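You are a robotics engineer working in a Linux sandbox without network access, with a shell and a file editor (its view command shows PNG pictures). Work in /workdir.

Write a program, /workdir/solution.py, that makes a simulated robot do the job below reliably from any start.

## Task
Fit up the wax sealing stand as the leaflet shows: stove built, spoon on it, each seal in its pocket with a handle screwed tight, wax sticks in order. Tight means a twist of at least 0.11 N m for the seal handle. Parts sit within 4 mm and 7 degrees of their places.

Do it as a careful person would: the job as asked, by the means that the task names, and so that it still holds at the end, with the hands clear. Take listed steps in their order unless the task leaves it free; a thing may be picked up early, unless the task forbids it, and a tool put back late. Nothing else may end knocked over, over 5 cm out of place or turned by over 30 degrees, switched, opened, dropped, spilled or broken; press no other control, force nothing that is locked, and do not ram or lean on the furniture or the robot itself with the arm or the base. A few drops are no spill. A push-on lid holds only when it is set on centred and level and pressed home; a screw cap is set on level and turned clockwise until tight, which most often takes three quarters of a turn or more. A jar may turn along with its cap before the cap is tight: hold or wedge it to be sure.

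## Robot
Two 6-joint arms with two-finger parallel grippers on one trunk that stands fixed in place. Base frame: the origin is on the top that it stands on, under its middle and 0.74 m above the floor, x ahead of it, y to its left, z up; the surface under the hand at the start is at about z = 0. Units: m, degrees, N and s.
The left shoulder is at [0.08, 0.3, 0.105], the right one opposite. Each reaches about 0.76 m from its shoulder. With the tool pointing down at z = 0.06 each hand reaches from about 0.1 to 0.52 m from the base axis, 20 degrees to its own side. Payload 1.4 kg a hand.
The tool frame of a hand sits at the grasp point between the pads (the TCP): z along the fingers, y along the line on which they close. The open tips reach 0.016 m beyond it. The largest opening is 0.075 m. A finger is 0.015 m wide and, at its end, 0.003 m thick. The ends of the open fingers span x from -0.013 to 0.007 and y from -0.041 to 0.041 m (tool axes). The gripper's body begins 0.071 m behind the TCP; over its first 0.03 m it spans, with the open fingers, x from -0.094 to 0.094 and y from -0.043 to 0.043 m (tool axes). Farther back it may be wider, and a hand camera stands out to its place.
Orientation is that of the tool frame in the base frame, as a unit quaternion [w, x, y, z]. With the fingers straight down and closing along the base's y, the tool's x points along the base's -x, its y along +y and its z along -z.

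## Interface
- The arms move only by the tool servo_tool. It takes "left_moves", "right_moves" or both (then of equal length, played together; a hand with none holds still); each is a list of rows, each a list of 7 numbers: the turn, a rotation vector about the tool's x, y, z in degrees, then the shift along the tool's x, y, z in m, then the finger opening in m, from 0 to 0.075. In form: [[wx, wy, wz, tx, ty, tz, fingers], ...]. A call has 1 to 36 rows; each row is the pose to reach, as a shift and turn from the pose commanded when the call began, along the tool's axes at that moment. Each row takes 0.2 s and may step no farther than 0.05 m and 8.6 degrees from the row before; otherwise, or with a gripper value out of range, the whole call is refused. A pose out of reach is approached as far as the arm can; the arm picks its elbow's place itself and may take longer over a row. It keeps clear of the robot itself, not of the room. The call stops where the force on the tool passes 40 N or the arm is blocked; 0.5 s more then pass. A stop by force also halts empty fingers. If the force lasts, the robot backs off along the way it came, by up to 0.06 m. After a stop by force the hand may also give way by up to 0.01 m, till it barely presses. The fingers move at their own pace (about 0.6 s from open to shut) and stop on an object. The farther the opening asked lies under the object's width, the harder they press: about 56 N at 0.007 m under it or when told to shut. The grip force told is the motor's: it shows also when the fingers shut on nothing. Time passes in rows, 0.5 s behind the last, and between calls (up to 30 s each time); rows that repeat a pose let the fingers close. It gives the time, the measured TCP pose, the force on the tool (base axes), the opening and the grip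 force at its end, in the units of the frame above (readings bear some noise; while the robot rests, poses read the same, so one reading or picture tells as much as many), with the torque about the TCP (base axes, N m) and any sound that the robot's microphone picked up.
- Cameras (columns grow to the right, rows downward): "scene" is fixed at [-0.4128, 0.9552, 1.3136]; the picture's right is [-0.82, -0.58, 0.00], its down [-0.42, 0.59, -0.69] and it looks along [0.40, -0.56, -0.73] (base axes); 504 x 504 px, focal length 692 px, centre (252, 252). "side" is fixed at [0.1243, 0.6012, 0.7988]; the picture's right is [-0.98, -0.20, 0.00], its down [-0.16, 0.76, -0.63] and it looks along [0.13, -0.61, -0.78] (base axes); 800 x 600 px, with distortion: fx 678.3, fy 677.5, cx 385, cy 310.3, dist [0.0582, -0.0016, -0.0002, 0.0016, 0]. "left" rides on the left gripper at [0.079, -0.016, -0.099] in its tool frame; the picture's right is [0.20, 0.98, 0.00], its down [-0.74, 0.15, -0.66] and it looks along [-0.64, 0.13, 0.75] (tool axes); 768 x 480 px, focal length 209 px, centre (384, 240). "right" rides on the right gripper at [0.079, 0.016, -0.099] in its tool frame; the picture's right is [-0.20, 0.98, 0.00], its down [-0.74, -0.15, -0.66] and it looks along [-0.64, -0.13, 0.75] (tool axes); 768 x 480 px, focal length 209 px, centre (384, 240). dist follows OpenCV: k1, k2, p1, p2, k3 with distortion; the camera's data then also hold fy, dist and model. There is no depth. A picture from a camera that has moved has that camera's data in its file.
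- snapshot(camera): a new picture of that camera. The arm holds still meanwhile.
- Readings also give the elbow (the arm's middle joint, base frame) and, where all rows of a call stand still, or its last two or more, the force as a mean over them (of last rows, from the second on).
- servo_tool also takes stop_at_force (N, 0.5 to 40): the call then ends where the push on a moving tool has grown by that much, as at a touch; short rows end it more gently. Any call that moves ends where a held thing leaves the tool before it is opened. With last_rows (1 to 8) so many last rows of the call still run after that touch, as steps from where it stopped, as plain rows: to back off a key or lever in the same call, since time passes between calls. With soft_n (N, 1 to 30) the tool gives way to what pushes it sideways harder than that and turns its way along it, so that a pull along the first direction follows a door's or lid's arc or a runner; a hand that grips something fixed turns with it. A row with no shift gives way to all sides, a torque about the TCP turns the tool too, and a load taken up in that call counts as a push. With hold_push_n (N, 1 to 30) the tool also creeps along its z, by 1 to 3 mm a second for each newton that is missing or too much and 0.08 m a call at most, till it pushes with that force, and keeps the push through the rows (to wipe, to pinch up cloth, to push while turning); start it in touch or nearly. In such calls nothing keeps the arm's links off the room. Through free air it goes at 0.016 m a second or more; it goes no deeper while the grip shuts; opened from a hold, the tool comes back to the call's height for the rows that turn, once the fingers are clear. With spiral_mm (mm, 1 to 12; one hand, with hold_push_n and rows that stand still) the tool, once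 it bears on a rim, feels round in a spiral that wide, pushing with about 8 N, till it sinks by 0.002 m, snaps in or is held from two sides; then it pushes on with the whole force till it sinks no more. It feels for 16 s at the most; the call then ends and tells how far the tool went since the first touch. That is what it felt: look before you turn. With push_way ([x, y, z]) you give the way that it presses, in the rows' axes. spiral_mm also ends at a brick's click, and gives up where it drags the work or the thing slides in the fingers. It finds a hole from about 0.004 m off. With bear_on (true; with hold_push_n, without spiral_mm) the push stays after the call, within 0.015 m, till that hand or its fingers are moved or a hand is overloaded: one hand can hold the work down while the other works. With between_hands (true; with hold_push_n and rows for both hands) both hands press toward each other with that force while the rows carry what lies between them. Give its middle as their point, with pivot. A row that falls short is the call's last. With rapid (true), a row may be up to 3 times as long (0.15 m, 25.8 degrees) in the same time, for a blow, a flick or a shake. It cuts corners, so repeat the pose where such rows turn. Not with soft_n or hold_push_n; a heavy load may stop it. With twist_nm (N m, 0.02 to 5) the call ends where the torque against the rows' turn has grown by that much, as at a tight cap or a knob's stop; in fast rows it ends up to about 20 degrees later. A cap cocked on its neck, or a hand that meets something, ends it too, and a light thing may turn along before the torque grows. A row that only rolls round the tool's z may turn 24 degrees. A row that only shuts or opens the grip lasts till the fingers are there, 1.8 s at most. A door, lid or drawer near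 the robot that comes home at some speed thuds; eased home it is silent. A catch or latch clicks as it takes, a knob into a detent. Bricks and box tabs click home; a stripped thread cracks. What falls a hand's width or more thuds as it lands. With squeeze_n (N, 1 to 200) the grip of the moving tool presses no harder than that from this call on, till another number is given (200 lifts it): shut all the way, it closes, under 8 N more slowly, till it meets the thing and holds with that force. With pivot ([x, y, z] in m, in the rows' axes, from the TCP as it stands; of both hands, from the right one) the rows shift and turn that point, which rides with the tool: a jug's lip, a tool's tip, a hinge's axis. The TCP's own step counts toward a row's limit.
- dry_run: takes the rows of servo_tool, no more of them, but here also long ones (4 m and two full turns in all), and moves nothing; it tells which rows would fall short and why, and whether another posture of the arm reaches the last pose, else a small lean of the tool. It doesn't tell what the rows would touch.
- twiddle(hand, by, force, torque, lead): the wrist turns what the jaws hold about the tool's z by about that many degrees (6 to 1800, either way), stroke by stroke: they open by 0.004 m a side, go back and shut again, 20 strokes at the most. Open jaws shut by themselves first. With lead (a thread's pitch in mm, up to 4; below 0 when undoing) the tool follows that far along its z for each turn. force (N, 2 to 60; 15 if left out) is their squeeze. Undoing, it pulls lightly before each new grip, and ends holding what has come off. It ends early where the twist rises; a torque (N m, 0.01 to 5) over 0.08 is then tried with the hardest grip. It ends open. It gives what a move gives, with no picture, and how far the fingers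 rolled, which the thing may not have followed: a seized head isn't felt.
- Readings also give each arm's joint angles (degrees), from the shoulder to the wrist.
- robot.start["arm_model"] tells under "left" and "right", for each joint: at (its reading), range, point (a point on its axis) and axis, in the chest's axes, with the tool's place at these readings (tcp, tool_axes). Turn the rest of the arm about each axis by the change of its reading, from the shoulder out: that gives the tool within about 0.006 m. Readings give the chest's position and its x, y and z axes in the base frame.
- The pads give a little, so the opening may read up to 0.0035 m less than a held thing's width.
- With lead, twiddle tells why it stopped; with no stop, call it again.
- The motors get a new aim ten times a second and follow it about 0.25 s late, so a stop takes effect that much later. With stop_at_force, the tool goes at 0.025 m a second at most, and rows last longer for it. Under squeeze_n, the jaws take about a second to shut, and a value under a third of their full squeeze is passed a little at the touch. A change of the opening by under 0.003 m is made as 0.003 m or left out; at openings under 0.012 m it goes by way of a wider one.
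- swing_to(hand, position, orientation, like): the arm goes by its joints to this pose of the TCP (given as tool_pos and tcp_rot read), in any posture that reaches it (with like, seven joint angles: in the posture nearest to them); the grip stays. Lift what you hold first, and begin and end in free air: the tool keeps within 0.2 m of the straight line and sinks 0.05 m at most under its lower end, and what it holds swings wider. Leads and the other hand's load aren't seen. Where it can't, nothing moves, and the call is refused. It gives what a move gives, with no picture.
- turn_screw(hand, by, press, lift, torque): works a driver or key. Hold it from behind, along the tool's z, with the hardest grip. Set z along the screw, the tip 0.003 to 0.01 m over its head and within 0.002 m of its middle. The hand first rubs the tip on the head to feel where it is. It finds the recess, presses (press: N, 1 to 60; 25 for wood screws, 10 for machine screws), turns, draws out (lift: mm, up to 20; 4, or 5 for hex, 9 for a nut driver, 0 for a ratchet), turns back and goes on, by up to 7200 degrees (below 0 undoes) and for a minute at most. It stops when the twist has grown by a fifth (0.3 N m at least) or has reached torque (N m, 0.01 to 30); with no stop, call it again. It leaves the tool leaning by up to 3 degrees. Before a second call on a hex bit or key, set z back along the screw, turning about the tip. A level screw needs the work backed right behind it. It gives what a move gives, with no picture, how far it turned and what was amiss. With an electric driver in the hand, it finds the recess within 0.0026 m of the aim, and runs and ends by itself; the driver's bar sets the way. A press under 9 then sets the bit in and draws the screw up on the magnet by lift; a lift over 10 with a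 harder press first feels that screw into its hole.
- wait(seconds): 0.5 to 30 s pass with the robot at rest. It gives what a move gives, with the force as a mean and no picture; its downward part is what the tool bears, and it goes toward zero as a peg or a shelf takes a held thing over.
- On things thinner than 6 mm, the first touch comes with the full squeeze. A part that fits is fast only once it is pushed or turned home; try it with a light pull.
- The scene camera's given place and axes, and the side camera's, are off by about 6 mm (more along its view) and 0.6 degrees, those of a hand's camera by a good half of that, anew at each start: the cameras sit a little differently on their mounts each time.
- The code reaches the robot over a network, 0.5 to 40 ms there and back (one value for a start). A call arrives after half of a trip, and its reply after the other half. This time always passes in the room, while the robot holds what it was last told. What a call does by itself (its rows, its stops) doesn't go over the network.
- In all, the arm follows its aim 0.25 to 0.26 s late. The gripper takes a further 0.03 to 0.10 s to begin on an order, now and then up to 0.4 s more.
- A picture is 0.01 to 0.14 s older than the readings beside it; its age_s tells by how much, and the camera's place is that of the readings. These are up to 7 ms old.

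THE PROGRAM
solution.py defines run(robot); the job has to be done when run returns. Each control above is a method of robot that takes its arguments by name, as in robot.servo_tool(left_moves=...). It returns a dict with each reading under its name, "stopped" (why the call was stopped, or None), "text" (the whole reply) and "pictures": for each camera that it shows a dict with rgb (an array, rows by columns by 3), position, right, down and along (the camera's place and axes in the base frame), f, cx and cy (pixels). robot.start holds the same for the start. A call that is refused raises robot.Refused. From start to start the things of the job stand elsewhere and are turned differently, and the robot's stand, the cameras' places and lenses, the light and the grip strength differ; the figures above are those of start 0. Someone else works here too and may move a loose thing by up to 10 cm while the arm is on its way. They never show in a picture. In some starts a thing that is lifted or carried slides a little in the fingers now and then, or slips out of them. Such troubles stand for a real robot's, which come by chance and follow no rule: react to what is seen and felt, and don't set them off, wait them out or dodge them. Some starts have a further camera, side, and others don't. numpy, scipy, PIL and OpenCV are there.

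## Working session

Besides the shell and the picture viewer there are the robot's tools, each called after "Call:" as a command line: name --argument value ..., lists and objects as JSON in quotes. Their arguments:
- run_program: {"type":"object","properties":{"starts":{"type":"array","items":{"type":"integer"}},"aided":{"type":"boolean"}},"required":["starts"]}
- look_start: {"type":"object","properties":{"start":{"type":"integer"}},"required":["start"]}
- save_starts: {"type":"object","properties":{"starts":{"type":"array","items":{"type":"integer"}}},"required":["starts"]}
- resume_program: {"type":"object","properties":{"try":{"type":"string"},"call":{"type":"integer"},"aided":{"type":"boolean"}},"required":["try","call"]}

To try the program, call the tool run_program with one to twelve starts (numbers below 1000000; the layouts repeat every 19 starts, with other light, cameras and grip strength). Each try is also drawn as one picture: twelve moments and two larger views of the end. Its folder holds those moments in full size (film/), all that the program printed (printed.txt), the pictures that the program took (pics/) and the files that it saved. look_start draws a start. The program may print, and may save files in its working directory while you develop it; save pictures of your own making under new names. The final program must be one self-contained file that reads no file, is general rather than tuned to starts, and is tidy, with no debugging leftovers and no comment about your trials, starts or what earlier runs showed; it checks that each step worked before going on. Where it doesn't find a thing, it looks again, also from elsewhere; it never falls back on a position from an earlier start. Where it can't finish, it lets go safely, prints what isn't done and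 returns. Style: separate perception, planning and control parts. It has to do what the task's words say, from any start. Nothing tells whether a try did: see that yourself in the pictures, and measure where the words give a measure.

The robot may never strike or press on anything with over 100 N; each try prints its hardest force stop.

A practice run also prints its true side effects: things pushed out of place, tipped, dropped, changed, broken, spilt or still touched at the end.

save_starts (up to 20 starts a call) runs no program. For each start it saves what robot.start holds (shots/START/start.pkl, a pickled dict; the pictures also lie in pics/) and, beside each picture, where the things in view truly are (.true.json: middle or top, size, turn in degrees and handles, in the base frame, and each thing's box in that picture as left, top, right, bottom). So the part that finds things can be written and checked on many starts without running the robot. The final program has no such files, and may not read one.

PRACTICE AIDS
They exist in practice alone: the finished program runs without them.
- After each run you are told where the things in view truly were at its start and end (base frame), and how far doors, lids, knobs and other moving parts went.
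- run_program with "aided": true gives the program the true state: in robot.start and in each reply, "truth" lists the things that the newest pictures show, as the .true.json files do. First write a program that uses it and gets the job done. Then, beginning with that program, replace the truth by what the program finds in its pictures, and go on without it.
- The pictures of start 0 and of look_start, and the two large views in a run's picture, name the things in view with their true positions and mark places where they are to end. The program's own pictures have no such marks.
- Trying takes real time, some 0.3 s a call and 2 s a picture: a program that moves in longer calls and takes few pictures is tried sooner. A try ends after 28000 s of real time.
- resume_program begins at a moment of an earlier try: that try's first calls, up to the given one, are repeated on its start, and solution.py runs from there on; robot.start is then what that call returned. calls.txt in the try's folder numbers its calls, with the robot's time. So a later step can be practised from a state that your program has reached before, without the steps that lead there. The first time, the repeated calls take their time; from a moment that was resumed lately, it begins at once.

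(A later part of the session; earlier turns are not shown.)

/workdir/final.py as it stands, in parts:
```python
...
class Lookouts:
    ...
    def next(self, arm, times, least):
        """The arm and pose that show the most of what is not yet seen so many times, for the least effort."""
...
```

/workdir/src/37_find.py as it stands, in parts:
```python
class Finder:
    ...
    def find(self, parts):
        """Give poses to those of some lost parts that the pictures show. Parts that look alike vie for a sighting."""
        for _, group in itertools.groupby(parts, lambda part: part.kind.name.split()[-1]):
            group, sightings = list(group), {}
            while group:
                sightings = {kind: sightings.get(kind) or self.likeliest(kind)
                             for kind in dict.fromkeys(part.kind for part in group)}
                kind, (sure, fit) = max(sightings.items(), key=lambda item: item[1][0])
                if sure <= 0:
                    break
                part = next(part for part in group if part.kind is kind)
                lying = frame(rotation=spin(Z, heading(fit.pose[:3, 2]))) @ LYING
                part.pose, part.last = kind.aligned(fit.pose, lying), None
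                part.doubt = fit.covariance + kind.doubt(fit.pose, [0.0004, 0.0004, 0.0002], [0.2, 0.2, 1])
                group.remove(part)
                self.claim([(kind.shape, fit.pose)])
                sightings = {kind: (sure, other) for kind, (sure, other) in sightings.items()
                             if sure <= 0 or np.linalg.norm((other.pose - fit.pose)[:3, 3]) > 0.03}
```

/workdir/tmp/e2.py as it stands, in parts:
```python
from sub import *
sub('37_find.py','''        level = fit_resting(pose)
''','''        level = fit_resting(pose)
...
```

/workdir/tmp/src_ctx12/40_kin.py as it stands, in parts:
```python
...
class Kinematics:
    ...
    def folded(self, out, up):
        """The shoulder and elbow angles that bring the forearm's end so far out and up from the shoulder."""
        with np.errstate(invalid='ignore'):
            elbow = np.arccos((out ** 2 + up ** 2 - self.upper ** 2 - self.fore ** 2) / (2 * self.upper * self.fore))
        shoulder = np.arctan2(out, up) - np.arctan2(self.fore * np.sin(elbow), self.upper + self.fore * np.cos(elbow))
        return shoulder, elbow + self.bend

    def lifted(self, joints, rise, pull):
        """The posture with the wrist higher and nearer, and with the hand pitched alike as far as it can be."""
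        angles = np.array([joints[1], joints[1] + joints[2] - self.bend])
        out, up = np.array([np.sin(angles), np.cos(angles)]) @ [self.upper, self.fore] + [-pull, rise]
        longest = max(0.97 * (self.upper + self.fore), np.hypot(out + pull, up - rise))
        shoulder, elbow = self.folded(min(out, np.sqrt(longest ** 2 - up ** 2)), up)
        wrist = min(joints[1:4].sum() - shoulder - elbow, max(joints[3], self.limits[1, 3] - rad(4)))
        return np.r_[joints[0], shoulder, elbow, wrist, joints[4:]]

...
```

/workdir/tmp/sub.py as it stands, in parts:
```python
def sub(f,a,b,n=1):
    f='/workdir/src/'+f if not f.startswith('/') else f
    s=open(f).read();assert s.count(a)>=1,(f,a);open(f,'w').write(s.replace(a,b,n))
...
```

View /workdir/tmp/v.png

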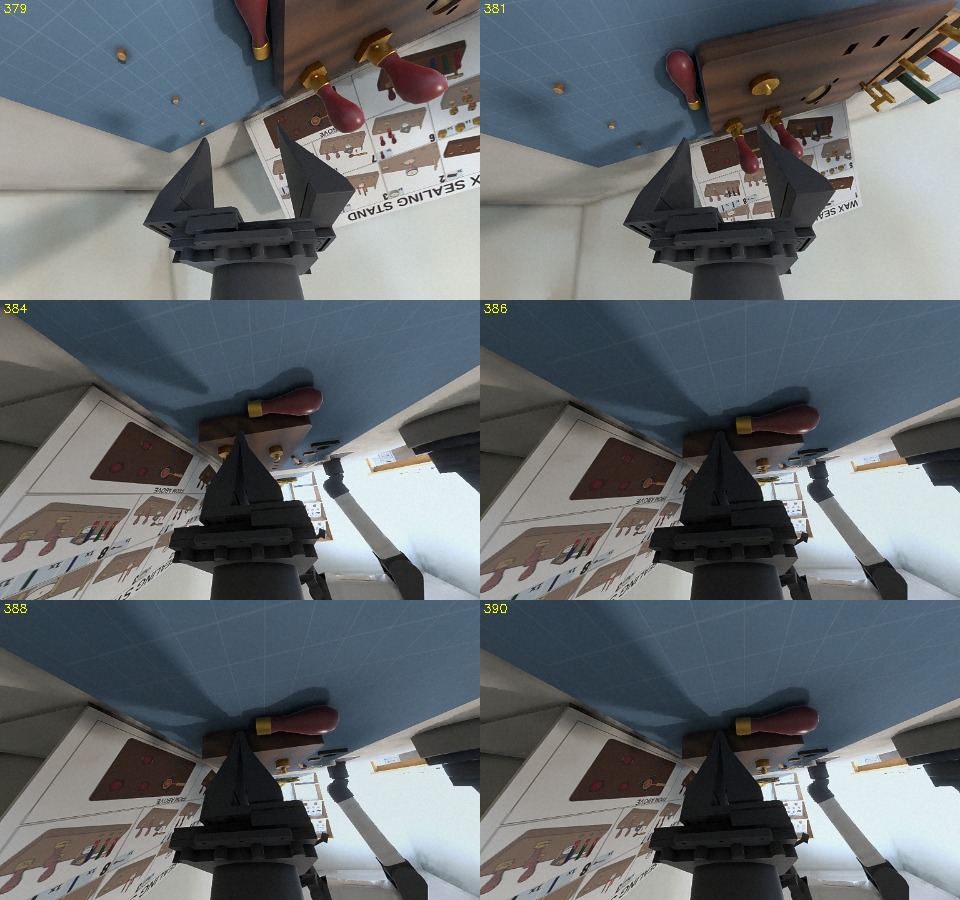

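```bash
cd /workdir && cat > tmp/e.py <<'E'
from sub import *
sub('37_find.py','''                part = next(part for part in group if part.kind is kind)
''','''                part = min((part for part in group if part.kind is kind),
                           key=lambda part: 0.1 if part.last is None else np.linalg.norm((part.last - fit.pose)[:3, 3]))
''')
sub('40_kin.py','''self.folded(min(out, np.sqrt(longest ** 2 - up ** 2)), up)''','''self.folded(min(out, np.sqrt(longest ** 2 - up ** 2)) if abs(up) < longest else out, up)''')
E
cd tmp && ../py e.py && cd .. && ./build.sh && ./py tmp/release.py && ./py tmp/undef.py final.py; wc final.py; awk 'length>120' final.py; grep -nE "log\(|DEV|dev_|FORCE_W|true_|open\(|pickle" final.py; cat tmp/release.py; cat tmp/tail.py
```

```text
2450 lines; {100: 314, 110: 134, 120: 0, 130: 0, 140: 0}
unused local thick finger_points
unused local middle resting
unused local i genexpr
unused local i genexpr
unused local agreement search
unused local bulk fit_loose
unused local hand elbow_room
unused local radii elbow_room
unused local forearm elbow_room
unused local start ramp
unused local before ramp
unused local end ramp
unused local after ramp
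unused globals {'run', 'wax_stick'}
unused methods/attrs set()
  2449  15346 132259 final.py
613:        self.brightness = np.log(self.rgb[..., 0] + self.rgb[..., 1] + 16)
662:        logs = np.log(self.rgb + 6)
667:                 + np.float32(2 * np.log(spread).sum()) for mean, spread in COLOURS.values()]
import ast,glob,re
src=''.join(open(f).read() for f in sorted(glob.glob('/workdir/src/[0-9]*.py')) if '01_dev' not in f)
def is_dev(n): return isinstance(n,ast.Expr) and isinstance(n.value,ast.Call) and getattr(n.value.func,'id','') in('log','dev_cap')
drop=set()
for n in ast.walk(ast.parse(src)):
    if is_dev(n): drop|=set(range(n.lineno,n.end_lineno+1))
lines=[l for i,l in enumerate(src.split('\n'),1) if i not in drop and not l.endswith('# DEV')]
s='\n'.join(lines)
for a,b in [(' or FORCE_WITNESS','')]:
    assert a in s,a;s=s.replace(a,b)
s=s.rstrip('\n')+'\n'
ast.parse(s);open('/workdir/final.py','w').write(s)
L=s.split('\n');print(len(L),'lines;',{w:sum(len(l)>w for l in L) for w in (100,110,120,130,140)})


class Logged:
    def __init__(s, robot): s._r = robot; s.log = [('start', {}, robot.start)]; s.start = robot.start; s.Refused = robot.Refused
    def __getattr__(s, n):
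        f = getattr(s._r, n)
        def g(**k):
            try: r = f(**k)
            except s.Refused as e:
                s.log.append((n, k, {'refused': str(e)})); raise
            q = dict(r)
            if 'pictures' in q: q['pictures'] = {c: {a: b for a, b in p.items() if a != 'rgb'} for c, p in r['pictures'].items()}
            s.log.append((n, k, q)); return r
        return g


def run(robot):
    import pickle
    robot = Logged(robot)
    try: Job(robot).do()
    finally: pickle.dump(robot.log, open('log.pkl', 'wb'))
```

```bash
cd /workdir && cp final.py solution.py && cp final.py tmp/final_029.py && cp -r src tmp/src_029
```

```text
(no output)
```

Call:
run_program --starts '[2012,2013,2014,2015,2016,2017,2018,2019,2020,2021,2022,2023]'

```text
start 2012: the program ran to its end; ended at 1157 s after 591 calls; force stops 0; side effects: none; picture: runs/029_start2012/film.png
truly, at the start (base frame, m): tea light middle [0.146, 0.167, 0.016], turned -29.0 degrees; stove leg middle [0.327, 0.19, 0.044], turned -90.0 degrees; stove leg middle [0.372, 0.19, 0.044], turned -90.0 degrees; stove leg middle [0.417, 0.19, 0.044], turned -90.0 degrees; stove plate middle [0.206, 0.029, 0.013], turned -35.0 degrees; melting spoon middle [0.233, 0.147, 0.016], turned 113.0 degrees; square seal middle [0.295, -0.185, 0.023], turned -61.0 degrees; hexagon seal middle [0.453, -0.215, 0.023], turned -90.0 degrees; oval seal middle [0.244, -0.147, 0.023], turned 129.0 degrees; sealing wax stick middle [0.372, 0.255, 0.054], turned -90.0 degrees; sealing wax stick middle [0.417, 0.255, 0.054], turned -90.0 degrees; sealing wax stick middle [0.327, 0.255, 0.054], turned -90.0 degrees; seal handle middle [0.256, -0.285, 0.02], turned -128.0 degrees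; seal handle middle [0.428, -0.379, 0.02], turned -74.0 degrees; seal handle middle [0.346, -0.259, 0.02], turned 52.0 degrees; sealing stand middle [0.357, -0.01, 0.051], turned -90.0 degrees
truly, at the end (base frame, m): tea light middle [0.382, 0.031, 0.04], turned -71.0 degrees; stove leg middle [0.405, 0.044, 0.054], turned -99.0 degrees; stove leg middle [0.382, 0.004, 0.054], turned -114.0 degrees; stove leg middle [0.359, 0.044, 0.054], turned -144.0 degrees; stove plate middle [0.387, 0.034, 0.085], turned 30.0 degrees; melting spoon middle [0.381, 0.072, 0.088], turned -90.0 degrees; square seal middle [0.393, -0.05, 0.045], turned -92.0 degrees; hexagon seal middle [0.393, -0.116, 0.045], turned -93.0 degrees; oval seal middle [0.325, -0.083, 0.045], turned 87.0 degrees; sealing wax stick middle [0.312, 0.102, 0.064], turned -89.0 degrees; sealing wax stick middle [0.312, 0.062, 0.064], turned -89.0 degrees; sealing wax stick middle [0.312, 0.022, 0.064], turned -180.0 degrees; seal handle middle [0.393, -0.05, 0.085], turned -85.0 degrees; seal handle middle [0.325, -0.083, 0.085], turned 135.0 degrees; seal handle middle [0.393, -0.116, 0.085], turned 170.0 degrees; sealing stand middle [0.357, -0.01, 0.051], turned -90.0 degrees
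The stand is fitted up.

start 2013: the program ran to its end; ended at 1395 s after 702 calls; force stops 0; side effects: none; picture: runs/029_start2013/film.png
truly, at the start (base frame, m): tea light middle [0.184, 0.077, 0.016], turned 176.0 degrees; stove leg middle [0.377, 0.24, 0.044], turned -90.0 degrees; stove leg middle [0.422, 0.24, 0.044], turned -90.0 degrees; stove leg middle [0.467, 0.24, 0.044], turned -90.0 degrees; stove plate middle [0.282, 0.004, 0.013], turned -77.0 degrees; melting spoon middle [0.191, 0.244, 0.012], turned -167.0 degrees; square seal middle [0.308, -0.094, 0.023], turned 3.0 degrees; hexagon seal middle [0.448, -0.163, 0.023], turned -76.0 degrees; oval seal middle [0.322, -0.139, 0.023], turned -81.0 degrees; sealing wax stick middle [0.422, 0.305, 0.054], turned -90.0 degrees; sealing wax stick middle [0.467, 0.305, 0.054], turned -90.0 degrees; sealing wax stick middle [0.377, 0.305, 0.054], turned -90.0 degrees; seal handle middle [0.405, -0.332, 0.018], turned -92.0 degrees; seal handle middle [0.402, -0.265, 0.02], turned -6.0 degrees; seal handle middle [0.333, -0.291, 0.02], turned 29.0 degrees; sealing stand middle [0.407, 0.04, 0.051], turned -90.0 degrees
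truly, at the end (base frame, m): tea light middle [0.431, 0.08, 0.04], turned -152.0 degrees; stove leg middle [0.455, 0.093, 0.054], turned -108.0 degrees; stove leg middle [0.432, 0.053, 0.054], turned -111.0 degrees; stove leg middle [0.409, 0.093, 0.054], turned -130.0 degrees; stove plate middle [0.432, 0.074, 0.085], turned -90.0 degrees; melting spoon middle [0.431, 0.122, 0.088], turned -90.0 degrees; square seal middle [0.443, 0.0, 0.045], turned -2.0 degrees; hexagon seal middle [0.443, -0.066, 0.045], turned -93.0 degrees; oval seal middle [0.374, -0.033, 0.045], turned -89.0 degrees; sealing wax stick middle [0.362, 0.152, 0.064], turned -90.0 degrees; sealing wax stick middle [0.362, 0.112, 0.064], turned -90.0 degrees; sealing wax stick middle [0.362, 0.072, 0.064], turned -90.0 degrees; seal handle middle [0.443, -0.066, 0.085], turned -128.0 degrees; seal handle middle [0.514, -0.06, 0.018], turned 156.0 degrees; seal handle middle [0.443, 0.0, 0.085], turned -116.0 degrees; blue work board middle [0.347, 0.04, 0.013], turned -90.0 degrees
Trouble: the seal handle does not sit in its place.
Trouble: there is no way to take the seal handle to its place.
Trouble: there is no way to take the seal handle to its place.
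Trouble: there is no way to take the seal handle to its place.
Trouble: there is no way to take the seal handle to its place.
Trouble: there is no way to take the seal handle to its place.
Trouble: there is no way to take the seal handle to its place.
Trouble: there is no way to take the seal handle to its place.
Trouble: there is no way to take the seal handle to its place.
Trouble: there is no way to take the seal handle to its place.
Not done: seal handle.

start 2014: the program ran to its end; ended at 1420 s after 756 calls; force stops 0; side effects: none; picture: runs/029_start2014/film.png
truly, at the start (base frame, m): tea light middle [0.249, 0.32, 0.016], turned -78.0 degrees; stove leg middle [0.327, 0.19, 0.044], turned -90.0 degrees; stove leg middle [0.372, 0.19, 0.044], turned -90.0 degrees; stove leg middle [0.417, 0.19, 0.044], turned -90.0 degrees; stove plate middle [0.158, 0.071, 0.013], turned -123.0 degrees; melting spoon middle [0.125, -0.116, 0.011], turned -111.0 degrees; square seal middle [0.294, -0.182, 0.023], turned 8.0 degrees; hexagon seal middle [0.448, -0.206, 0.023], turned 130.0 degrees; oval seal middle [0.285, -0.228, 0.023], turned 86.0 degrees; sealing wax stick middle [0.372, 0.255, 0.054], turned -90.0 degrees; sealing wax stick middle [0.417, 0.255, 0.054], turned -90.0 degrees; sealing wax stick middle [0.327, 0.255, 0.054], turned -90.0 degrees; seal handle middle [0.424, -0.344, 0.02], turned 30.0 degrees; seal handle middle [0.47, -0.294, 0.016], turned -48.0 degrees; seal handle middle [0.265, -0.371, 0.02], turned -54.0 degrees; sealing stand middle [0.357, -0.01, 0.051], turned -90.0 degrees
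truly, at the end (base frame, m): tea light middle [0.381, 0.03, 0.04], turned -155.0 degrees; stove leg middle [0.404, 0.043, 0.054], turned -109.0 degrees; stove leg middle [0.381, 0.003, 0.054], turned -116.0 degrees; stove leg middle [0.358, 0.044, 0.054], turned -121.0 degrees; stove plate middle [0.381, 0.024, 0.085], turned -91.0 degrees; melting spoon middle [0.381, 0.074, 0.088], turned -90.0 degrees; square seal middle [0.392, -0.05, 0.045], turned -2.0 degrees; hexagon seal middle [0.392, -0.116, 0.045], turned 147.0 degrees; oval seal middle [0.324, -0.083, 0.045], turned 87.0 degrees; sealing wax stick middle [0.312, 0.102, 0.064], turned -91.0 degrees; sealing wax stick middle [0.312, 0.063, 0.064], turned -90.0 degrees; sealing wax stick middle [0.312, 0.023, 0.064], turned -90.0 degrees; seal handle middle [0.392, -0.116, 0.085], turned -165.0 degrees; seal handle middle [0.324, -0.083, 0.085], turned 50.0 degrees; seal handle middle [0.392, -0.05, 0.085], turned 126.0 degrees; sealing stand middle [0.356, -0.01, 0.051], turned -90.0 degrees
Trouble: stopped in row 7 (right hand): the held thing left the tool; the commanded pose is now the measured one.
Trouble: stopped in row 13 (right hand): the held thing left the tool; the commanded pose is now the measured one.
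Trouble: the melting spoon is not where it was.
Trouble: stopped in row 8 (left hand): the held thing left the tool; the commanded pose is now the measured one.
The stand is fitted up.

start 2015: the program ran to its end; ended at 1526 s after 768 calls; force stops 0; side effects: none; picture: runs/029_start2015/film.png
truly, at the start (base frame, m): tea light middle [0.244, 0.298, 0.016], turned 16.0 degrees; stove leg middle [0.377, 0.24, 0.044], turned -90.0 degrees; stove leg middle [0.422, 0.24, 0.044], turned -90.0 degrees; stove leg middle [0.467, 0.24, 0.044], turned -90.0 degrees; stove plate middle [0.169, 0.055, 0.011], turned -57.0 degrees; melting spoon middle [0.286, 0.18, 0.016], turned 105.0 degrees; square seal middle [0.492, -0.175, 0.023], turned -112.0 degrees; hexagon seal middle [0.357, -0.14, 0.023], turned -150.0 degrees; oval seal middle [0.309, -0.152, 0.023], turned 70.0 degrees; sealing wax stick middle [0.422, 0.305, 0.054], turned -90.0 degrees; sealing wax stick middle [0.467, 0.305, 0.054], turned -90.0 degrees; sealing wax stick middle [0.377, 0.305, 0.054], turned -90.0 degrees; seal handle middle [0.398, -0.285, 0.021], turned -71.0 degrees; seal handle middle [0.366, -0.186, 0.021], turned 148.0 degrees; seal handle middle [0.324, -0.204, 0.021], turned -70.0 degrees; sealing stand middle [0.407, 0.04, 0.051], turned -90.0 degrees
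truly, at the end (base frame, m): tea light middle [0.432, 0.08, 0.04], turned -56.0 degrees; stove leg middle [0.455, 0.093, 0.054], turned -106.0 degrees; stove leg middle [0.432, 0.053, 0.054], turned -111.0 degrees; stove leg middle [0.409, 0.093, 0.054], turned -114.0 degrees; stove plate middle [0.437, 0.083, 0.085], turned 29.0 degrees; melting spoon middle [0.431, 0.122, 0.088], turned -90.0 degrees; square seal middle [0.442, 0.0, 0.045], turned -92.0 degrees; hexagon seal middle [0.442, -0.066, 0.045], turned -153.0 degrees; oval seal middle [0.374, -0.033, 0.045], turned 87.0 degrees; sealing wax stick middle [0.363, 0.152, 0.064], turned -91.0 degrees; sealing wax stick middle [0.363, 0.112, 0.064], turned -91.0 degrees; sealing wax stick middle [0.363, 0.072, 0.064], turned -91.0 degrees; seal handle middle [0.374, -0.033, 0.085], turned -75.0 degrees; seal handle middle [0.442, 0.0, 0.085], turned 154.0 degrees; seal handle middle [0.442, -0.066, 0.085], turned -144.0 degrees; blue work board middle [0.347, 0.04, 0.013], turned -90.0 degrees
Trouble: the seal handle is not where it was.
Trouble: the seal handle does not sit in its place.
Trouble: the seal handle is not where it was.
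The stand is fitted up.

start 2016: the program ran to its end; ended at 1340 s after 661 calls; force stops 0; side effects: none; picture: runs/029_start2016/film.png
truly, at the start (base frame, m): tea light middle [0.281, 0.291, 0.016], turned -112.0 degrees; stove leg middle [0.377, 0.24, 0.044], turned -90.0 degrees; stove leg middle [0.422, 0.24, 0.044], turned -90.0 degrees; stove leg middle [0.467, 0.24, 0.044], turned -90.0 degrees; stove plate middle [0.271, -0.162, 0.013], turned -65.0 degrees; melting spoon middle [0.199, 0.233, 0.015], turned 65.0 degrees; square seal middle [0.475, -0.136, 0.023], turned 170.0 degrees; hexagon seal middle [0.293, -0.081, 0.023], turned 64.0 degrees; oval seal middle [0.351, -0.143, 0.023], turned -19.0 degrees; sealing wax stick middle [0.422, 0.305, 0.054], turned -90.0 degrees; sealing wax stick middle [0.467, 0.305, 0.054], turned -90.0 degrees; sealing wax stick middle [0.377, 0.305, 0.054], turned -90.0 degrees; seal handle middle [0.396, -0.266, 0.02], turned 25.0 degrees; seal handle middle [0.323, -0.289, 0.02], turned -52.0 degrees; seal handle middle [0.368, -0.2, 0.02], turned 5.0 degrees; sealing stand middle [0.407, 0.04, 0.051], turned -90.0 degrees
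truly, at the end (base frame, m): tea light middle [0.431, 0.081, 0.04], turned -107.0 degrees; stove leg middle [0.454, 0.094, 0.054], turned -111.0 degrees; stove leg middle [0.431, 0.054, 0.054], turned -111.0 degrees; stove leg middle [0.409, 0.094, 0.054], turned -124.0 degrees; stove plate middle [0.431, 0.075, 0.085], turned -90.0 degrees; melting spoon middle [0.432, 0.123, 0.088], turned -90.0 degrees; square seal middle [0.442, 0.0, 0.045], turned 178.0 degrees; hexagon seal middle [0.443, -0.066, 0.045], turned 27.0 degrees; oval seal middle [0.374, -0.033, 0.045], turned -93.0 degrees; sealing wax stick middle [0.362, 0.153, 0.064], turned -90.0 degrees; sealing wax stick middle [0.362, 0.113, 0.064], turned -90.0 degrees; sealing wax stick middle [0.362, 0.073, 0.064], turned -90.0 degrees; seal handle middle [0.442, 0.0, 0.085], turned -163.0 degrees; seal handle middle [0.374, -0.033, 0.085], turned -116.0 degrees; seal handle middle [0.443, -0.066, 0.085], turned 178.0 degrees; blue work board middle [0.347, 0.04, 0.013], turned -90.0 degrees
The stand is fitted up.

start 2017: the program ran to its end; ended at 1266 s after 660 calls; force stops 0; side effects: none; picture: runs/029_start2017/film.png
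truly, at the start (base frame, m): tea light middle [0.183, 0.124, 0.016], turned -130.0 degrees; stove leg middle [0.377, 0.14, 0.044], turned -90.0 degrees; stove leg middle [0.422, 0.14, 0.044], turned -90.0 degrees; stove leg middle [0.467, 0.14, 0.044], turned -90.0 degrees; stove plate middle [0.192, -0.142, 0.013], turned 26.0 degrees; melting spoon middle [0.26, -0.118, 0.016], turned 91.0 degrees; square seal middle [0.501, -0.282, 0.023], turned 92.0 degrees; hexagon seal middle [0.311, -0.078, 0.023], turned -174.0 degrees; oval seal middle [0.3, -0.208, 0.023], turned -24.0 degrees; sealing wax stick middle [0.422, 0.205, 0.054], turned -90.0 degrees; sealing wax stick middle [0.467, 0.205, 0.054], turned -90.0 degrees; sealing wax stick middle [0.377, 0.205, 0.054], turned -90.0 degrees; seal handle middle [0.422, -0.315, 0.021], turned 167.0 degrees; seal handle middle [0.407, -0.395, 0.021], turned 33.0 degrees; seal handle middle [0.341, -0.411, 0.02], turned -68.0 degrees; sealing stand middle [0.407, -0.06, 0.051], turned -90.0 degrees
truly, at the end (base frame, m): tea light middle [0.43, -0.019, 0.04], turned -147.0 degrees; stove leg middle [0.453, -0.005, 0.054], turned -101.0 degrees; stove leg middle [0.43, -0.045, 0.054], turned -114.0 degrees; stove leg middle [0.407, -0.005, 0.054], turned -138.0 degrees; stove plate middle [0.435, -0.016, 0.085], turned 30.0 degrees; melting spoon middle [0.429, 0.022, 0.088], turned -90.0 degrees; square seal middle [0.442, -0.099, 0.045], turned 88.0 degrees; hexagon seal middle [0.442, -0.165, 0.045], turned 147.0 degrees; oval seal middle [0.374, -0.132, 0.045], turned -92.0 degrees; sealing wax stick middle [0.36, 0.053, 0.064], turned -90.0 degrees; sealing wax stick middle [0.36, 0.013, 0.064], turned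 -90.0 degrees; sealing wax stick middle [0.361, -0.027, 0.064], turned -179.0 degrees; seal handle middle [0.374, -0.132, 0.085], turned -149.0 degrees; seal handle middle [0.442, -0.165, 0.085], turned -114.0 degrees; seal handle middle [0.442, -0.099, 0.085], turned -119.0 degrees; sealing stand middle [0.405, -0.059, 0.051], turned -89.0 degrees
Trouble: the seal handle is not where it was.
Trouble: the seal handle is not where it was.
The stand is fitted up.

start 2018: the program ran to its end; ended at 1365 s after 684 calls; force stops 0; side effects: none; picture: runs/029_start2018/film.png
truly, at the start (base frame, m): tea light middle [0.232, 0.371, 0.016], turned -154.0 degrees; stove leg middle [0.377, 0.24, 0.044], turned -90.0 degrees; stove leg middle [0.422, 0.24, 0.044], turned -90.0 degrees; stove leg middle [0.467, 0.24, 0.044], turned -90.0 degrees; stove plate middle [0.231, 0.074, 0.013], turned -179.0 degrees; melting spoon middle [0.261, 0.18, 0.016], turned 12.0 degrees; square seal middle [0.3, -0.136, 0.023], turned 153.0 degrees; hexagon seal middle [0.487, -0.134, 0.023], turned -16.0 degrees; oval seal middle [0.299, 0.001, 0.023], turned 90.0 degrees; sealing wax stick middle [0.422, 0.305, 0.054], turned -90.0 degrees; sealing wax stick middle [0.467, 0.305, 0.054], turned -90.0 degrees; sealing wax stick middle [0.377, 0.305, 0.054], turned -90.0 degrees; seal handle middle [0.48, -0.311, 0.021], turned 112.0 degrees; seal handle middle [0.316, -0.239, 0.021], turned -94.0 degrees; seal handle middle [0.419, -0.329, 0.02], turned 88.0 degrees; sealing stand middle [0.407, 0.04, 0.051], turned -90.0 degrees
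truly, at the end (base frame, m): tea light middle [0.431, 0.081, 0.04], turned 110.0 degrees; stove leg middle [0.454, 0.094, 0.054], turned -106.0 degrees; stove leg middle [0.431, 0.054, 0.054], turned -111.0 degrees; stove leg middle [0.408, 0.094, 0.054], turned -130.0 degrees; stove plate middle [0.425, 0.084, 0.085], turned 150.0 degrees; melting spoon middle [0.429, 0.122, 0.088], turned -90.0 degrees; square seal middle [0.442, 0.001, 0.045], turned 178.0 degrees; hexagon seal middle [0.442, -0.065, 0.045], turned -33.0 degrees; oval seal middle [0.374, -0.033, 0.045], turned 87.0 degrees; sealing wax stick middle [0.361, 0.152, 0.064], turned -90.0 degrees; sealing wax stick middle [0.361, 0.112, 0.064], turned -90.0 degrees; sealing wax stick middle [0.362, 0.072, 0.064], turned -90.0 degrees; seal handle middle [0.374, -0.033, 0.085], turned -175.0 degrees; seal handle middle [0.442, -0.065, 0.085], turned -103.0 degrees; seal handle middle [0.442, 0.001, 0.085], turned -144.0 degrees; blue work board middle [0.347, 0.04, 0.013], turned -90.0 degrees
Trouble: the seal handle is not where it was.
Trouble: the seal handle is not where it was.
The stand is fitted up.

start 2019: the program ran to its end; ended at 1394 s after 756 calls; force stops 0; side effects: none; picture: runs/029_start2019/film.png
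truly, at the start (base frame, m): tea light middle [0.21, 0.222, 0.016], turned 115.0 degrees; stove leg middle [0.377, 0.14, 0.044], turned -90.0 degrees; stove leg middle [0.422, 0.14, 0.044], turned -90.0 degrees; stove leg middle [0.467, 0.14, 0.044], turned -90.0 degrees; stove plate middle [0.19, -0.011, 0.013], turned 125.0 degrees; melting spoon middle [0.226, 0.116, 0.015], turned 1.0 degrees; square seal middle [0.414, -0.245, 0.023], turned 16.0 degrees; hexagon seal middle [0.494, -0.279, 0.023], turned 153.0 degrees; oval seal middle [0.297, -0.13, 0.023], turned 157.0 degrees; sealing wax stick middle [0.422, 0.205, 0.054], turned -90.0 degrees; sealing wax stick middle [0.467, 0.205, 0.054], turned -90.0 degrees; sealing wax stick middle [0.377, 0.205, 0.054], turned -90.0 degrees; seal handle middle [0.536, -0.306, 0.015], turned -137.0 degrees; seal handle middle [0.558, -0.355, 0.011], turned -145.0 degrees; seal handle middle [0.339, -0.421, 0.02], turned 72.0 degrees; sealing stand middle [0.407, -0.06, 0.051], turned -90.0 degrees
truly, at the end (base frame, m): tea light middle [0.43, -0.018, 0.04], turned 162.0 degrees; stove leg middle [0.453, -0.005, 0.054], turned -101.0 degrees; stove leg middle [0.431, -0.045, 0.054], turned -117.0 degrees; stove leg middle [0.407, -0.006, 0.054], turned -109.0 degrees; stove plate middle [0.424, -0.015, 0.085], turned 151.0 degrees; melting spoon middle [0.429, 0.024, 0.088], turned -90.0 degrees; square seal middle [0.442, -0.099, 0.045], turned -2.0 degrees; hexagon seal middle [0.442, -0.165, 0.045], turned 147.0 degrees; oval seal middle [0.374, -0.132, 0.045], turned 88.0 degrees; sealing wax stick middle [0.36, 0.053, 0.064], turned -90.0 degrees; sealing wax stick middle [0.361, 0.013, 0.064], turned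 -89.0 degrees; sealing wax stick middle [0.362, -0.027, 0.064], turned -90.0 degrees; seal handle middle [0.374, -0.132, 0.085], turned -18.0 degrees; seal handle middle [0.442, -0.165, 0.085], turned -143.0 degrees; seal handle middle [0.442, -0.099, 0.085], turned 153.0 degrees; sealing stand middle [0.406, -0.059, 0.051], turned -90.0 degrees
Trouble: the square seal is not where it was.
The stand is fitted up.

start 2020: the program ran to its end; ended at 1207 s after 621 calls; force stops 0; side effects: none; picture: runs/029_start2020/film.png
truly, at the start (base frame, m): tea light middle [0.23, -0.067, 0.016], turned -52.0 degrees; stove leg middle [0.327, 0.14, 0.044], turned -90.0 degrees; stove leg middle [0.372, 0.14, 0.044], turned -90.0 degrees; stove leg middle [0.417, 0.14, 0.044], turned -90.0 degrees; stove plate middle [0.145, -0.109, 0.013], turned 63.0 degrees; melting spoon middle [0.191, 0.07, 0.016], turned -162.0 degrees; square seal middle [0.453, -0.109, 0.023], turned -4.0 degrees; hexagon seal middle [0.449, -0.274, 0.023], turned 78.0 degrees; oval seal middle [0.274, -0.26, 0.023], turned -33.0 degrees; sealing wax stick middle [0.372, 0.205, 0.054], turned -90.0 degrees; sealing wax stick middle [0.417, 0.205, 0.054], turned -90.0 degrees; sealing wax stick middle [0.327, 0.205, 0.054], turned -90.0 degrees; seal handle middle [0.339, -0.285, 0.021], turned -139.0 degrees; seal handle middle [0.368, -0.4, 0.021], turned 46.0 degrees; seal handle middle [0.3, -0.387, 0.021], turned 75.0 degrees; sealing stand middle [0.357, -0.06, 0.051], turned -90.0 degrees
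truly, at the end (base frame, m): tea light middle [0.381, -0.02, 0.04], turned -65.0 degrees; stove leg middle [0.404, -0.006, 0.054], turned -99.0 degrees; stove leg middle [0.381, -0.046, 0.054], turned -117.0 degrees; stove leg middle [0.358, -0.006, 0.054], turned -142.0 degrees; stove plate middle [0.387, -0.017, 0.085], turned 30.0 degrees; melting spoon middle [0.381, 0.024, 0.088], turned -90.0 degrees; square seal middle [0.392, -0.099, 0.045], turned -2.0 degrees; hexagon seal middle [0.393, -0.165, 0.045], turned 87.0 degrees; oval seal middle [0.325, -0.132, 0.045], turned -92.0 degrees; sealing wax stick middle [0.311, 0.053, 0.064], turned -90.0 degrees; sealing wax stick middle [0.311, 0.013, 0.064], turned -89.0 degrees; sealing wax stick middle [0.312, -0.027, 0.064], turned -180.0 degrees; seal handle middle [0.325, -0.132, 0.085], turned -161.0 degrees; seal handle middle [0.393, -0.165, 0.085], turned 170.0 degrees; seal handle middle [0.392, -0.099, 0.085], turned 156.0 degrees; sealing stand middle [0.356, -0.059, 0.051], turned -90.0 degrees
Trouble: the seal handle is not where it was.
Trouble: the seal handle is not where it was.
Trouble: the seal handle is not where it was.
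The stand is fitted up.

start 2021: the program ran to its end; ended at 1316 s after 682 calls; force stops 0; side effects: none; picture: runs/029_start2021/film.png
truly, at the start (base frame, m): tea light middle [0.224, 0.243, 0.016], turned 91.0 degrees; stove leg middle [0.377, 0.24, 0.044], turned -90.0 degrees; stove leg middle [0.422, 0.24, 0.044], turned -90.0 degrees; stove leg middle [0.467, 0.24, 0.044], turned -90.0 degrees; stove plate middle [0.205, -0.102, 0.013], turned -29.0 degrees; melting spoon middle [0.192, 0.06, 0.016], turned -95.0 degrees; square seal middle [0.502, -0.119, 0.023], turned 173.0 degrees; hexagon seal middle [0.449, -0.135, 0.023], turned -54.0 degrees; oval seal middle [0.299, -0.124, 0.023], turned 8.0 degrees; sealing wax stick middle [0.422, 0.305, 0.054], turned -90.0 degrees; sealing wax stick middle [0.467, 0.305, 0.054], turned -90.0 degrees; sealing wax stick middle [0.377, 0.305, 0.054], turned -90.0 degrees; seal handle middle [0.317, -0.276, 0.021], turned -166.0 degrees; seal handle middle [0.399, -0.319, 0.021], turned 145.0 degrees; seal handle middle [0.447, -0.253, 0.021], turned -48.0 degrees; sealing stand middle [0.407, 0.04, 0.051], turned -90.0 degrees
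truly, at the end (base frame, m): tea light middle [0.431, 0.08, 0.04], turned 31.0 degrees; stove leg middle [0.454, 0.093, 0.054], turned -110.0 degrees; stove leg middle [0.432, 0.054, 0.054], turned -118.0 degrees; stove leg middle [0.408, 0.093, 0.054], turned -109.0 degrees; stove plate middle [0.437, 0.084, 0.085], turned 30.0 degrees; melting spoon middle [0.43, 0.123, 0.088], turned -89.0 degrees; square seal middle [0.442, 0.0, 0.045], turned 178.0 degrees; hexagon seal middle [0.443, -0.066, 0.045], turned -33.0 degrees; oval seal middle [0.375, -0.033, 0.045], turned 87.0 degrees; sealing wax stick middle [0.362, 0.152, 0.064], turned -90.0 degrees; sealing wax stick middle [0.362, 0.112, 0.064], turned -90.0 degrees; sealing wax stick middle [0.362, 0.072, 0.064], turned -90.0 degrees; seal handle middle [0.442, 0.0, 0.085], turned -130.0 degrees; seal handle middle [0.443, -0.066, 0.085], turned -165.0 degrees; seal handle middle [0.375, -0.033, 0.085], turned -171.0 degrees; blue work board middle [0.347, 0.04, 0.013], turned -90.0 degrees
Trouble: the square seal is not where it was.
Trouble: the seal handle is not where it was.
Trouble: the seal handle is not where it was.
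The stand is fitted up.

start 2022: the program ran to its end; ended at 1729 s after 923 calls; force stops 0; side effects: none; picture: runs/029_start2022/film.png
truly, at the start (base frame, m): stove leg middle [0.377, 0.24, 0.044], turned -90.0 degrees; stove leg middle [0.422, 0.24, 0.044], turned -90.0 degrees; stove leg middle [0.467, 0.24, 0.044], turned -90.0 degrees; stove plate middle [0.199, 0.059, 0.013], turned -166.0 degrees; melting spoon middle [0.181, -0.072, 0.012], turned -72.0 degrees; square seal middle [0.318, -0.175, 0.023], turned -141.0 degrees; hexagon seal middle [0.294, -0.09, 0.023], turned 122.0 degrees; oval seal middle [0.487, -0.151, 0.023], turned -149.0 degrees; sealing wax stick middle [0.422, 0.305, 0.054], turned -90.0 degrees; sealing wax stick middle [0.467, 0.305, 0.054], turned -90.0 degrees; sealing wax stick middle [0.377, 0.305, 0.054], turned -90.0 degrees; seal handle middle [0.49, -0.293, 0.02], turned -8.0 degrees; seal handle middle [0.335, -0.223, 0.021], turned 27.0 degrees; seal handle middle [0.424, -0.186, 0.021], turned 9.0 degrees; sealing stand middle [0.407, 0.04, 0.051], turned -90.0 degrees; blue work board middle [0.347, 0.04, 0.013], turned -90.0 degrees
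truly, at the end (base frame, m): tea light middle [0.431, 0.081, 0.04], turned 120.0 degrees; stove leg middle [0.454, 0.094, 0.054], turned -119.0 degrees; stove leg middle [0.431, 0.054, 0.054], turned -118.0 degrees; stove leg middle [0.408, 0.093, 0.054], turned -113.0 degrees; stove plate middle [0.431, 0.073, 0.085], turned -90.0 degrees; melting spoon middle [0.431, 0.122, 0.093], turned -89.0 degrees; square seal middle [0.442, 0.0, 0.045], turned -92.0 degrees; hexagon seal middle [0.443, -0.066, 0.045], turned 87.0 degrees; oval seal middle [0.375, -0.033, 0.045], turned -93.0 degrees; sealing wax stick middle [0.362, 0.152, 0.064], turned -90.0 degrees; sealing wax stick middle [0.362, 0.112, 0.064], turned 1.0 degrees; sealing wax stick middle [0.362, 0.072, 0.064], turned -90.0 degrees; seal handle middle [0.375, -0.033, 0.085], turned 142.0 degrees; seal handle middle [0.442, 0.0, 0.085], turned 138.0 degrees; seal handle middle [0.443, -0.066, 0.085], turned 124.0 degrees; blue work board middle [0.347, 0.04, 0.013], turned -90.0 degrees
Trouble: the seal handle is not where it was.
Trouble: the seal handle is not where it was.
Trouble: stopped in row 7 (left hand): the held thing left the tool; the commanded pose is now the measured one.
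Trouble: stopped in row 14 (left hand): the held thing left the tool; the commanded pose is now the measured one.
Trouble: there is no way to take the green wax stick to its place.
Trouble: there is no way to take the green wax stick to its place.
Trouble: there is no way to take the green wax stick to its place.
Trouble: there is no way to take the green wax stick to its place.
Trouble: stopped in row 13 (left hand): the held thing left the tool; the commanded pose is now the measured one.
The stand is fitted up.

start 2023: the program ran to its end; ended at 1257 s after 638 calls; force stops 0; side effects: none; picture: runs/029_start2023/film.png
truly, at the start (base frame, m): tea light middle [0.147, 0.243, 0.016], turned -114.0 degrees; stove leg middle [0.327, 0.19, 0.044], turned -90.0 degrees; stove leg middle [0.372, 0.19, 0.044], turned -90.0 degrees; stove leg middle [0.417, 0.19, 0.044], turned -90.0 degrees; stove plate middle [0.118, 0.109, 0.009], turned -122.0 degrees; melting spoon middle [0.185, -0.062, 0.016], turned -2.0 degrees; square seal middle [0.378, -0.191, 0.023], turned -91.0 degrees; hexagon seal middle [0.441, -0.221, 0.023], turned 80.0 degrees; oval seal middle [0.275, -0.216, 0.023], turned 56.0 degrees; sealing wax stick middle [0.372, 0.255, 0.054], turned -90.0 degrees; sealing wax stick middle [0.417, 0.255, 0.054], turned -90.0 degrees; sealing wax stick middle [0.327, 0.255, 0.054], turned -90.0 degrees; seal handle middle [0.322, -0.247, 0.02], turned -82.0 degrees; seal handle middle [0.341, -0.328, 0.02], turned -29.0 degrees; seal handle middle [0.41, -0.317, 0.02], turned -55.0 degrees; sealing stand middle [0.357, -0.01, 0.051], turned -90.0 degrees
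truly, at the end (base frame, m): tea light middle [0.381, 0.031, 0.04], turned 168.0 degrees; stove leg middle [0.403, 0.044, 0.054], turned -103.0 degrees; stove leg middle [0.381, 0.005, 0.054], turned -115.0 degrees; stove leg middle [0.358, 0.044, 0.054], turned -128.0 degrees; stove plate middle [0.376, 0.034, 0.085], turned 150.0 degrees; melting spoon middle [0.38, 0.074, 0.088], turned -89.0 degrees; square seal middle [0.392, -0.049, 0.045], turned -92.0 degrees; hexagon seal middle [0.393, -0.115, 0.045], turned 87.0 degrees; oval seal middle [0.324, -0.082, 0.045], turned 88.0 degrees; sealing wax stick middle [0.311, 0.103, 0.064], turned -90.0 degrees; sealing wax stick middle [0.311, 0.063, 0.064], turned -180.0 degrees; sealing wax stick middle [0.311, 0.023, 0.064], turned -178.0 degrees; seal handle middle [0.324, -0.082, 0.085], turned -130.0 degrees; seal handle middle [0.392, -0.049, 0.085], turned -129.0 degrees; seal handle middle [0.393, -0.115, 0.085], turned 125.0 degrees; blue work board middle [0.297, -0.01, 0.013], turned -90.0 degrees
The stand is fitted up.
```

```bash
cd /workdir; ls runs/029_start2022 runs/029_start2022/film; head -c 1500 runs/029_start2022/calls.txt; echo; head -c 1200 runs/029_start2022/moves.txt; ls runs/029_start2022/pics | tail -5; cat tmp/rp.py
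```

```text
runs/029_start2022:
calls.txt
film
film.png
pics
printed.txt
solution.py

runs/029_start2022/film:
00_0s.png
01_52s.png
02_108s.png
03_187s.png
04_258s.png
05_408s.png
06_573s.png
07_837s.png
08_979s.png
09_1216s.png
10_1426s.png
11_1729s.png
1 2.2 s servo_tool
2 4.3 s servo_tool
3 7.5 s servo_tool
4 7.5 s snapshot
5 11.2 s servo_tool
6 11.2 s snapshot
7 14.8 s servo_tool
8 14.8 s snapshot
9 18.2 s servo_tool
10 18.3 s snapshot
11 22.8 s servo_tool
12 25.9 s servo_tool
13 26.0 s snapshot
14 29.5 s servo_tool
15 29.5 s snapshot
16 32.9 s servo_tool
17 33.0 s snapshot
18 36.3 s servo_tool
19 36.4 s snapshot
20 38.0 s dry_run
21 41.3 s servo_tool
22 41.4 s snapshot
23 42.4 s dry_run
24 46.3 s servo_tool
25 46.4 s snapshot
26 52.5 s servo_tool
27 52.5 s snapshot
28 59.4 s servo_tool
29 63.6 s servo_tool
30 63.6 s snapshot
31 67.2 s servo_tool
32 67.2 s snapshot
33 70.6 s servo_tool
34 70.6 s snapshot
35 75.8 s servo_tool
36 75.8 s snapshot
37 80.7 s servo_tool
38 87.5 s servo_tool
39 87.5 s snapshot
40 93.0 s servo_tool
41 93.0 s snapshot
42 107.8 s servo_tool
43 113.2 s servo_tool
44 113.2 s snapshot
45 114.8 s servo_tool
46 114.8 s snapshot
47 116.5 s servo_tool
48 116.5 s snapshot
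49 118.1 s servo_tool
50 120.2 s servo_tool
51 120.3 s snapshot
52 125.1 s servo_tool
53 125.1 s snapshot
54 126.7 s servo_tool
55 126.8 s snapshot
56 128.4 s servo_tool
57 128.4 s snapshot
58 130.0 s servo_tool
59 130.0 s snapshot
60 135.0 s servo_tool
61 135.1 s snapshot
62 136.7 s servo_tool
63 136.7 s snapshot
64 138.3 s servo_tool
65 139.2 s servo_tool
66 139.3 s snapshot
67 141.4 s servo_tool
68 141.5 s snapshot
69 146.4 s servo_tool
70 146.4 s snapshot
71 148.0 s servo_tool
72 148.0 s snapshot
73 149.6 s servo_tool
74 149.7 s snaps
978_left.png
980_left.json
980_left.png
983_left.json
983_left.png
"""replay an unaided run through main.py to get my.txt, pics.pkl"""
import sys,pickle,os,glob,cv2,numpy as np
sys.path.insert(0,os.environ.get('CODE','/workdir'))
n=sys.argv[1];d='/workdir/runs/'+n
L=pickle.load(open(d+'/log.pkl','rb'))
files=[f for f in sorted(glob.glob(d+'/pics/*.png'),key=lambda f:int(f.split('/')[-1].split('_')[0])) if '/000_' not in f]
F=dict(zip([i for i,l in enumerate(L) if l[0]=='snapshot'],files))
class R:
    start=L[0][2];i=0
    class Refused(Exception):pass
    def __getattr__(s,name):
        def f(**k):
            R.i+=1
            if R.i>=len(L): raise SystemExit('end of log')
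            if L[R.i][0]!=name: raise SystemExit('deviates at %d'%R.i)
            r=dict(L[R.i][2])
            if 'refused' in r: raise R.Refused(r['refused'])
            if name=='snapshot': r['pictures']={k['camera']:dict(r['pictures'][k['camera']],rgb=cv2.imread(F[R.i])[...,::-1].copy())}
            return r
        return f
w='/workdir/tmp/rp/'+n;os.makedirs(w,exist_ok=True);os.chdir(w);open('my.txt','w').close()
import xp,main
main.dev_cap=lambda job:None
xp.wrapped(lambda robot:main.Job(robot).do())(R())
for f in ('my.txt','pics.pkl'): os.system(f'cp {f} {d}/{f}')
os.remove('log.pkl')
print(n,'replayed',R.i,len(L)-1)head: cannot open 'runs/029_start2022/moves.txt' for reading: No such file or directory
```

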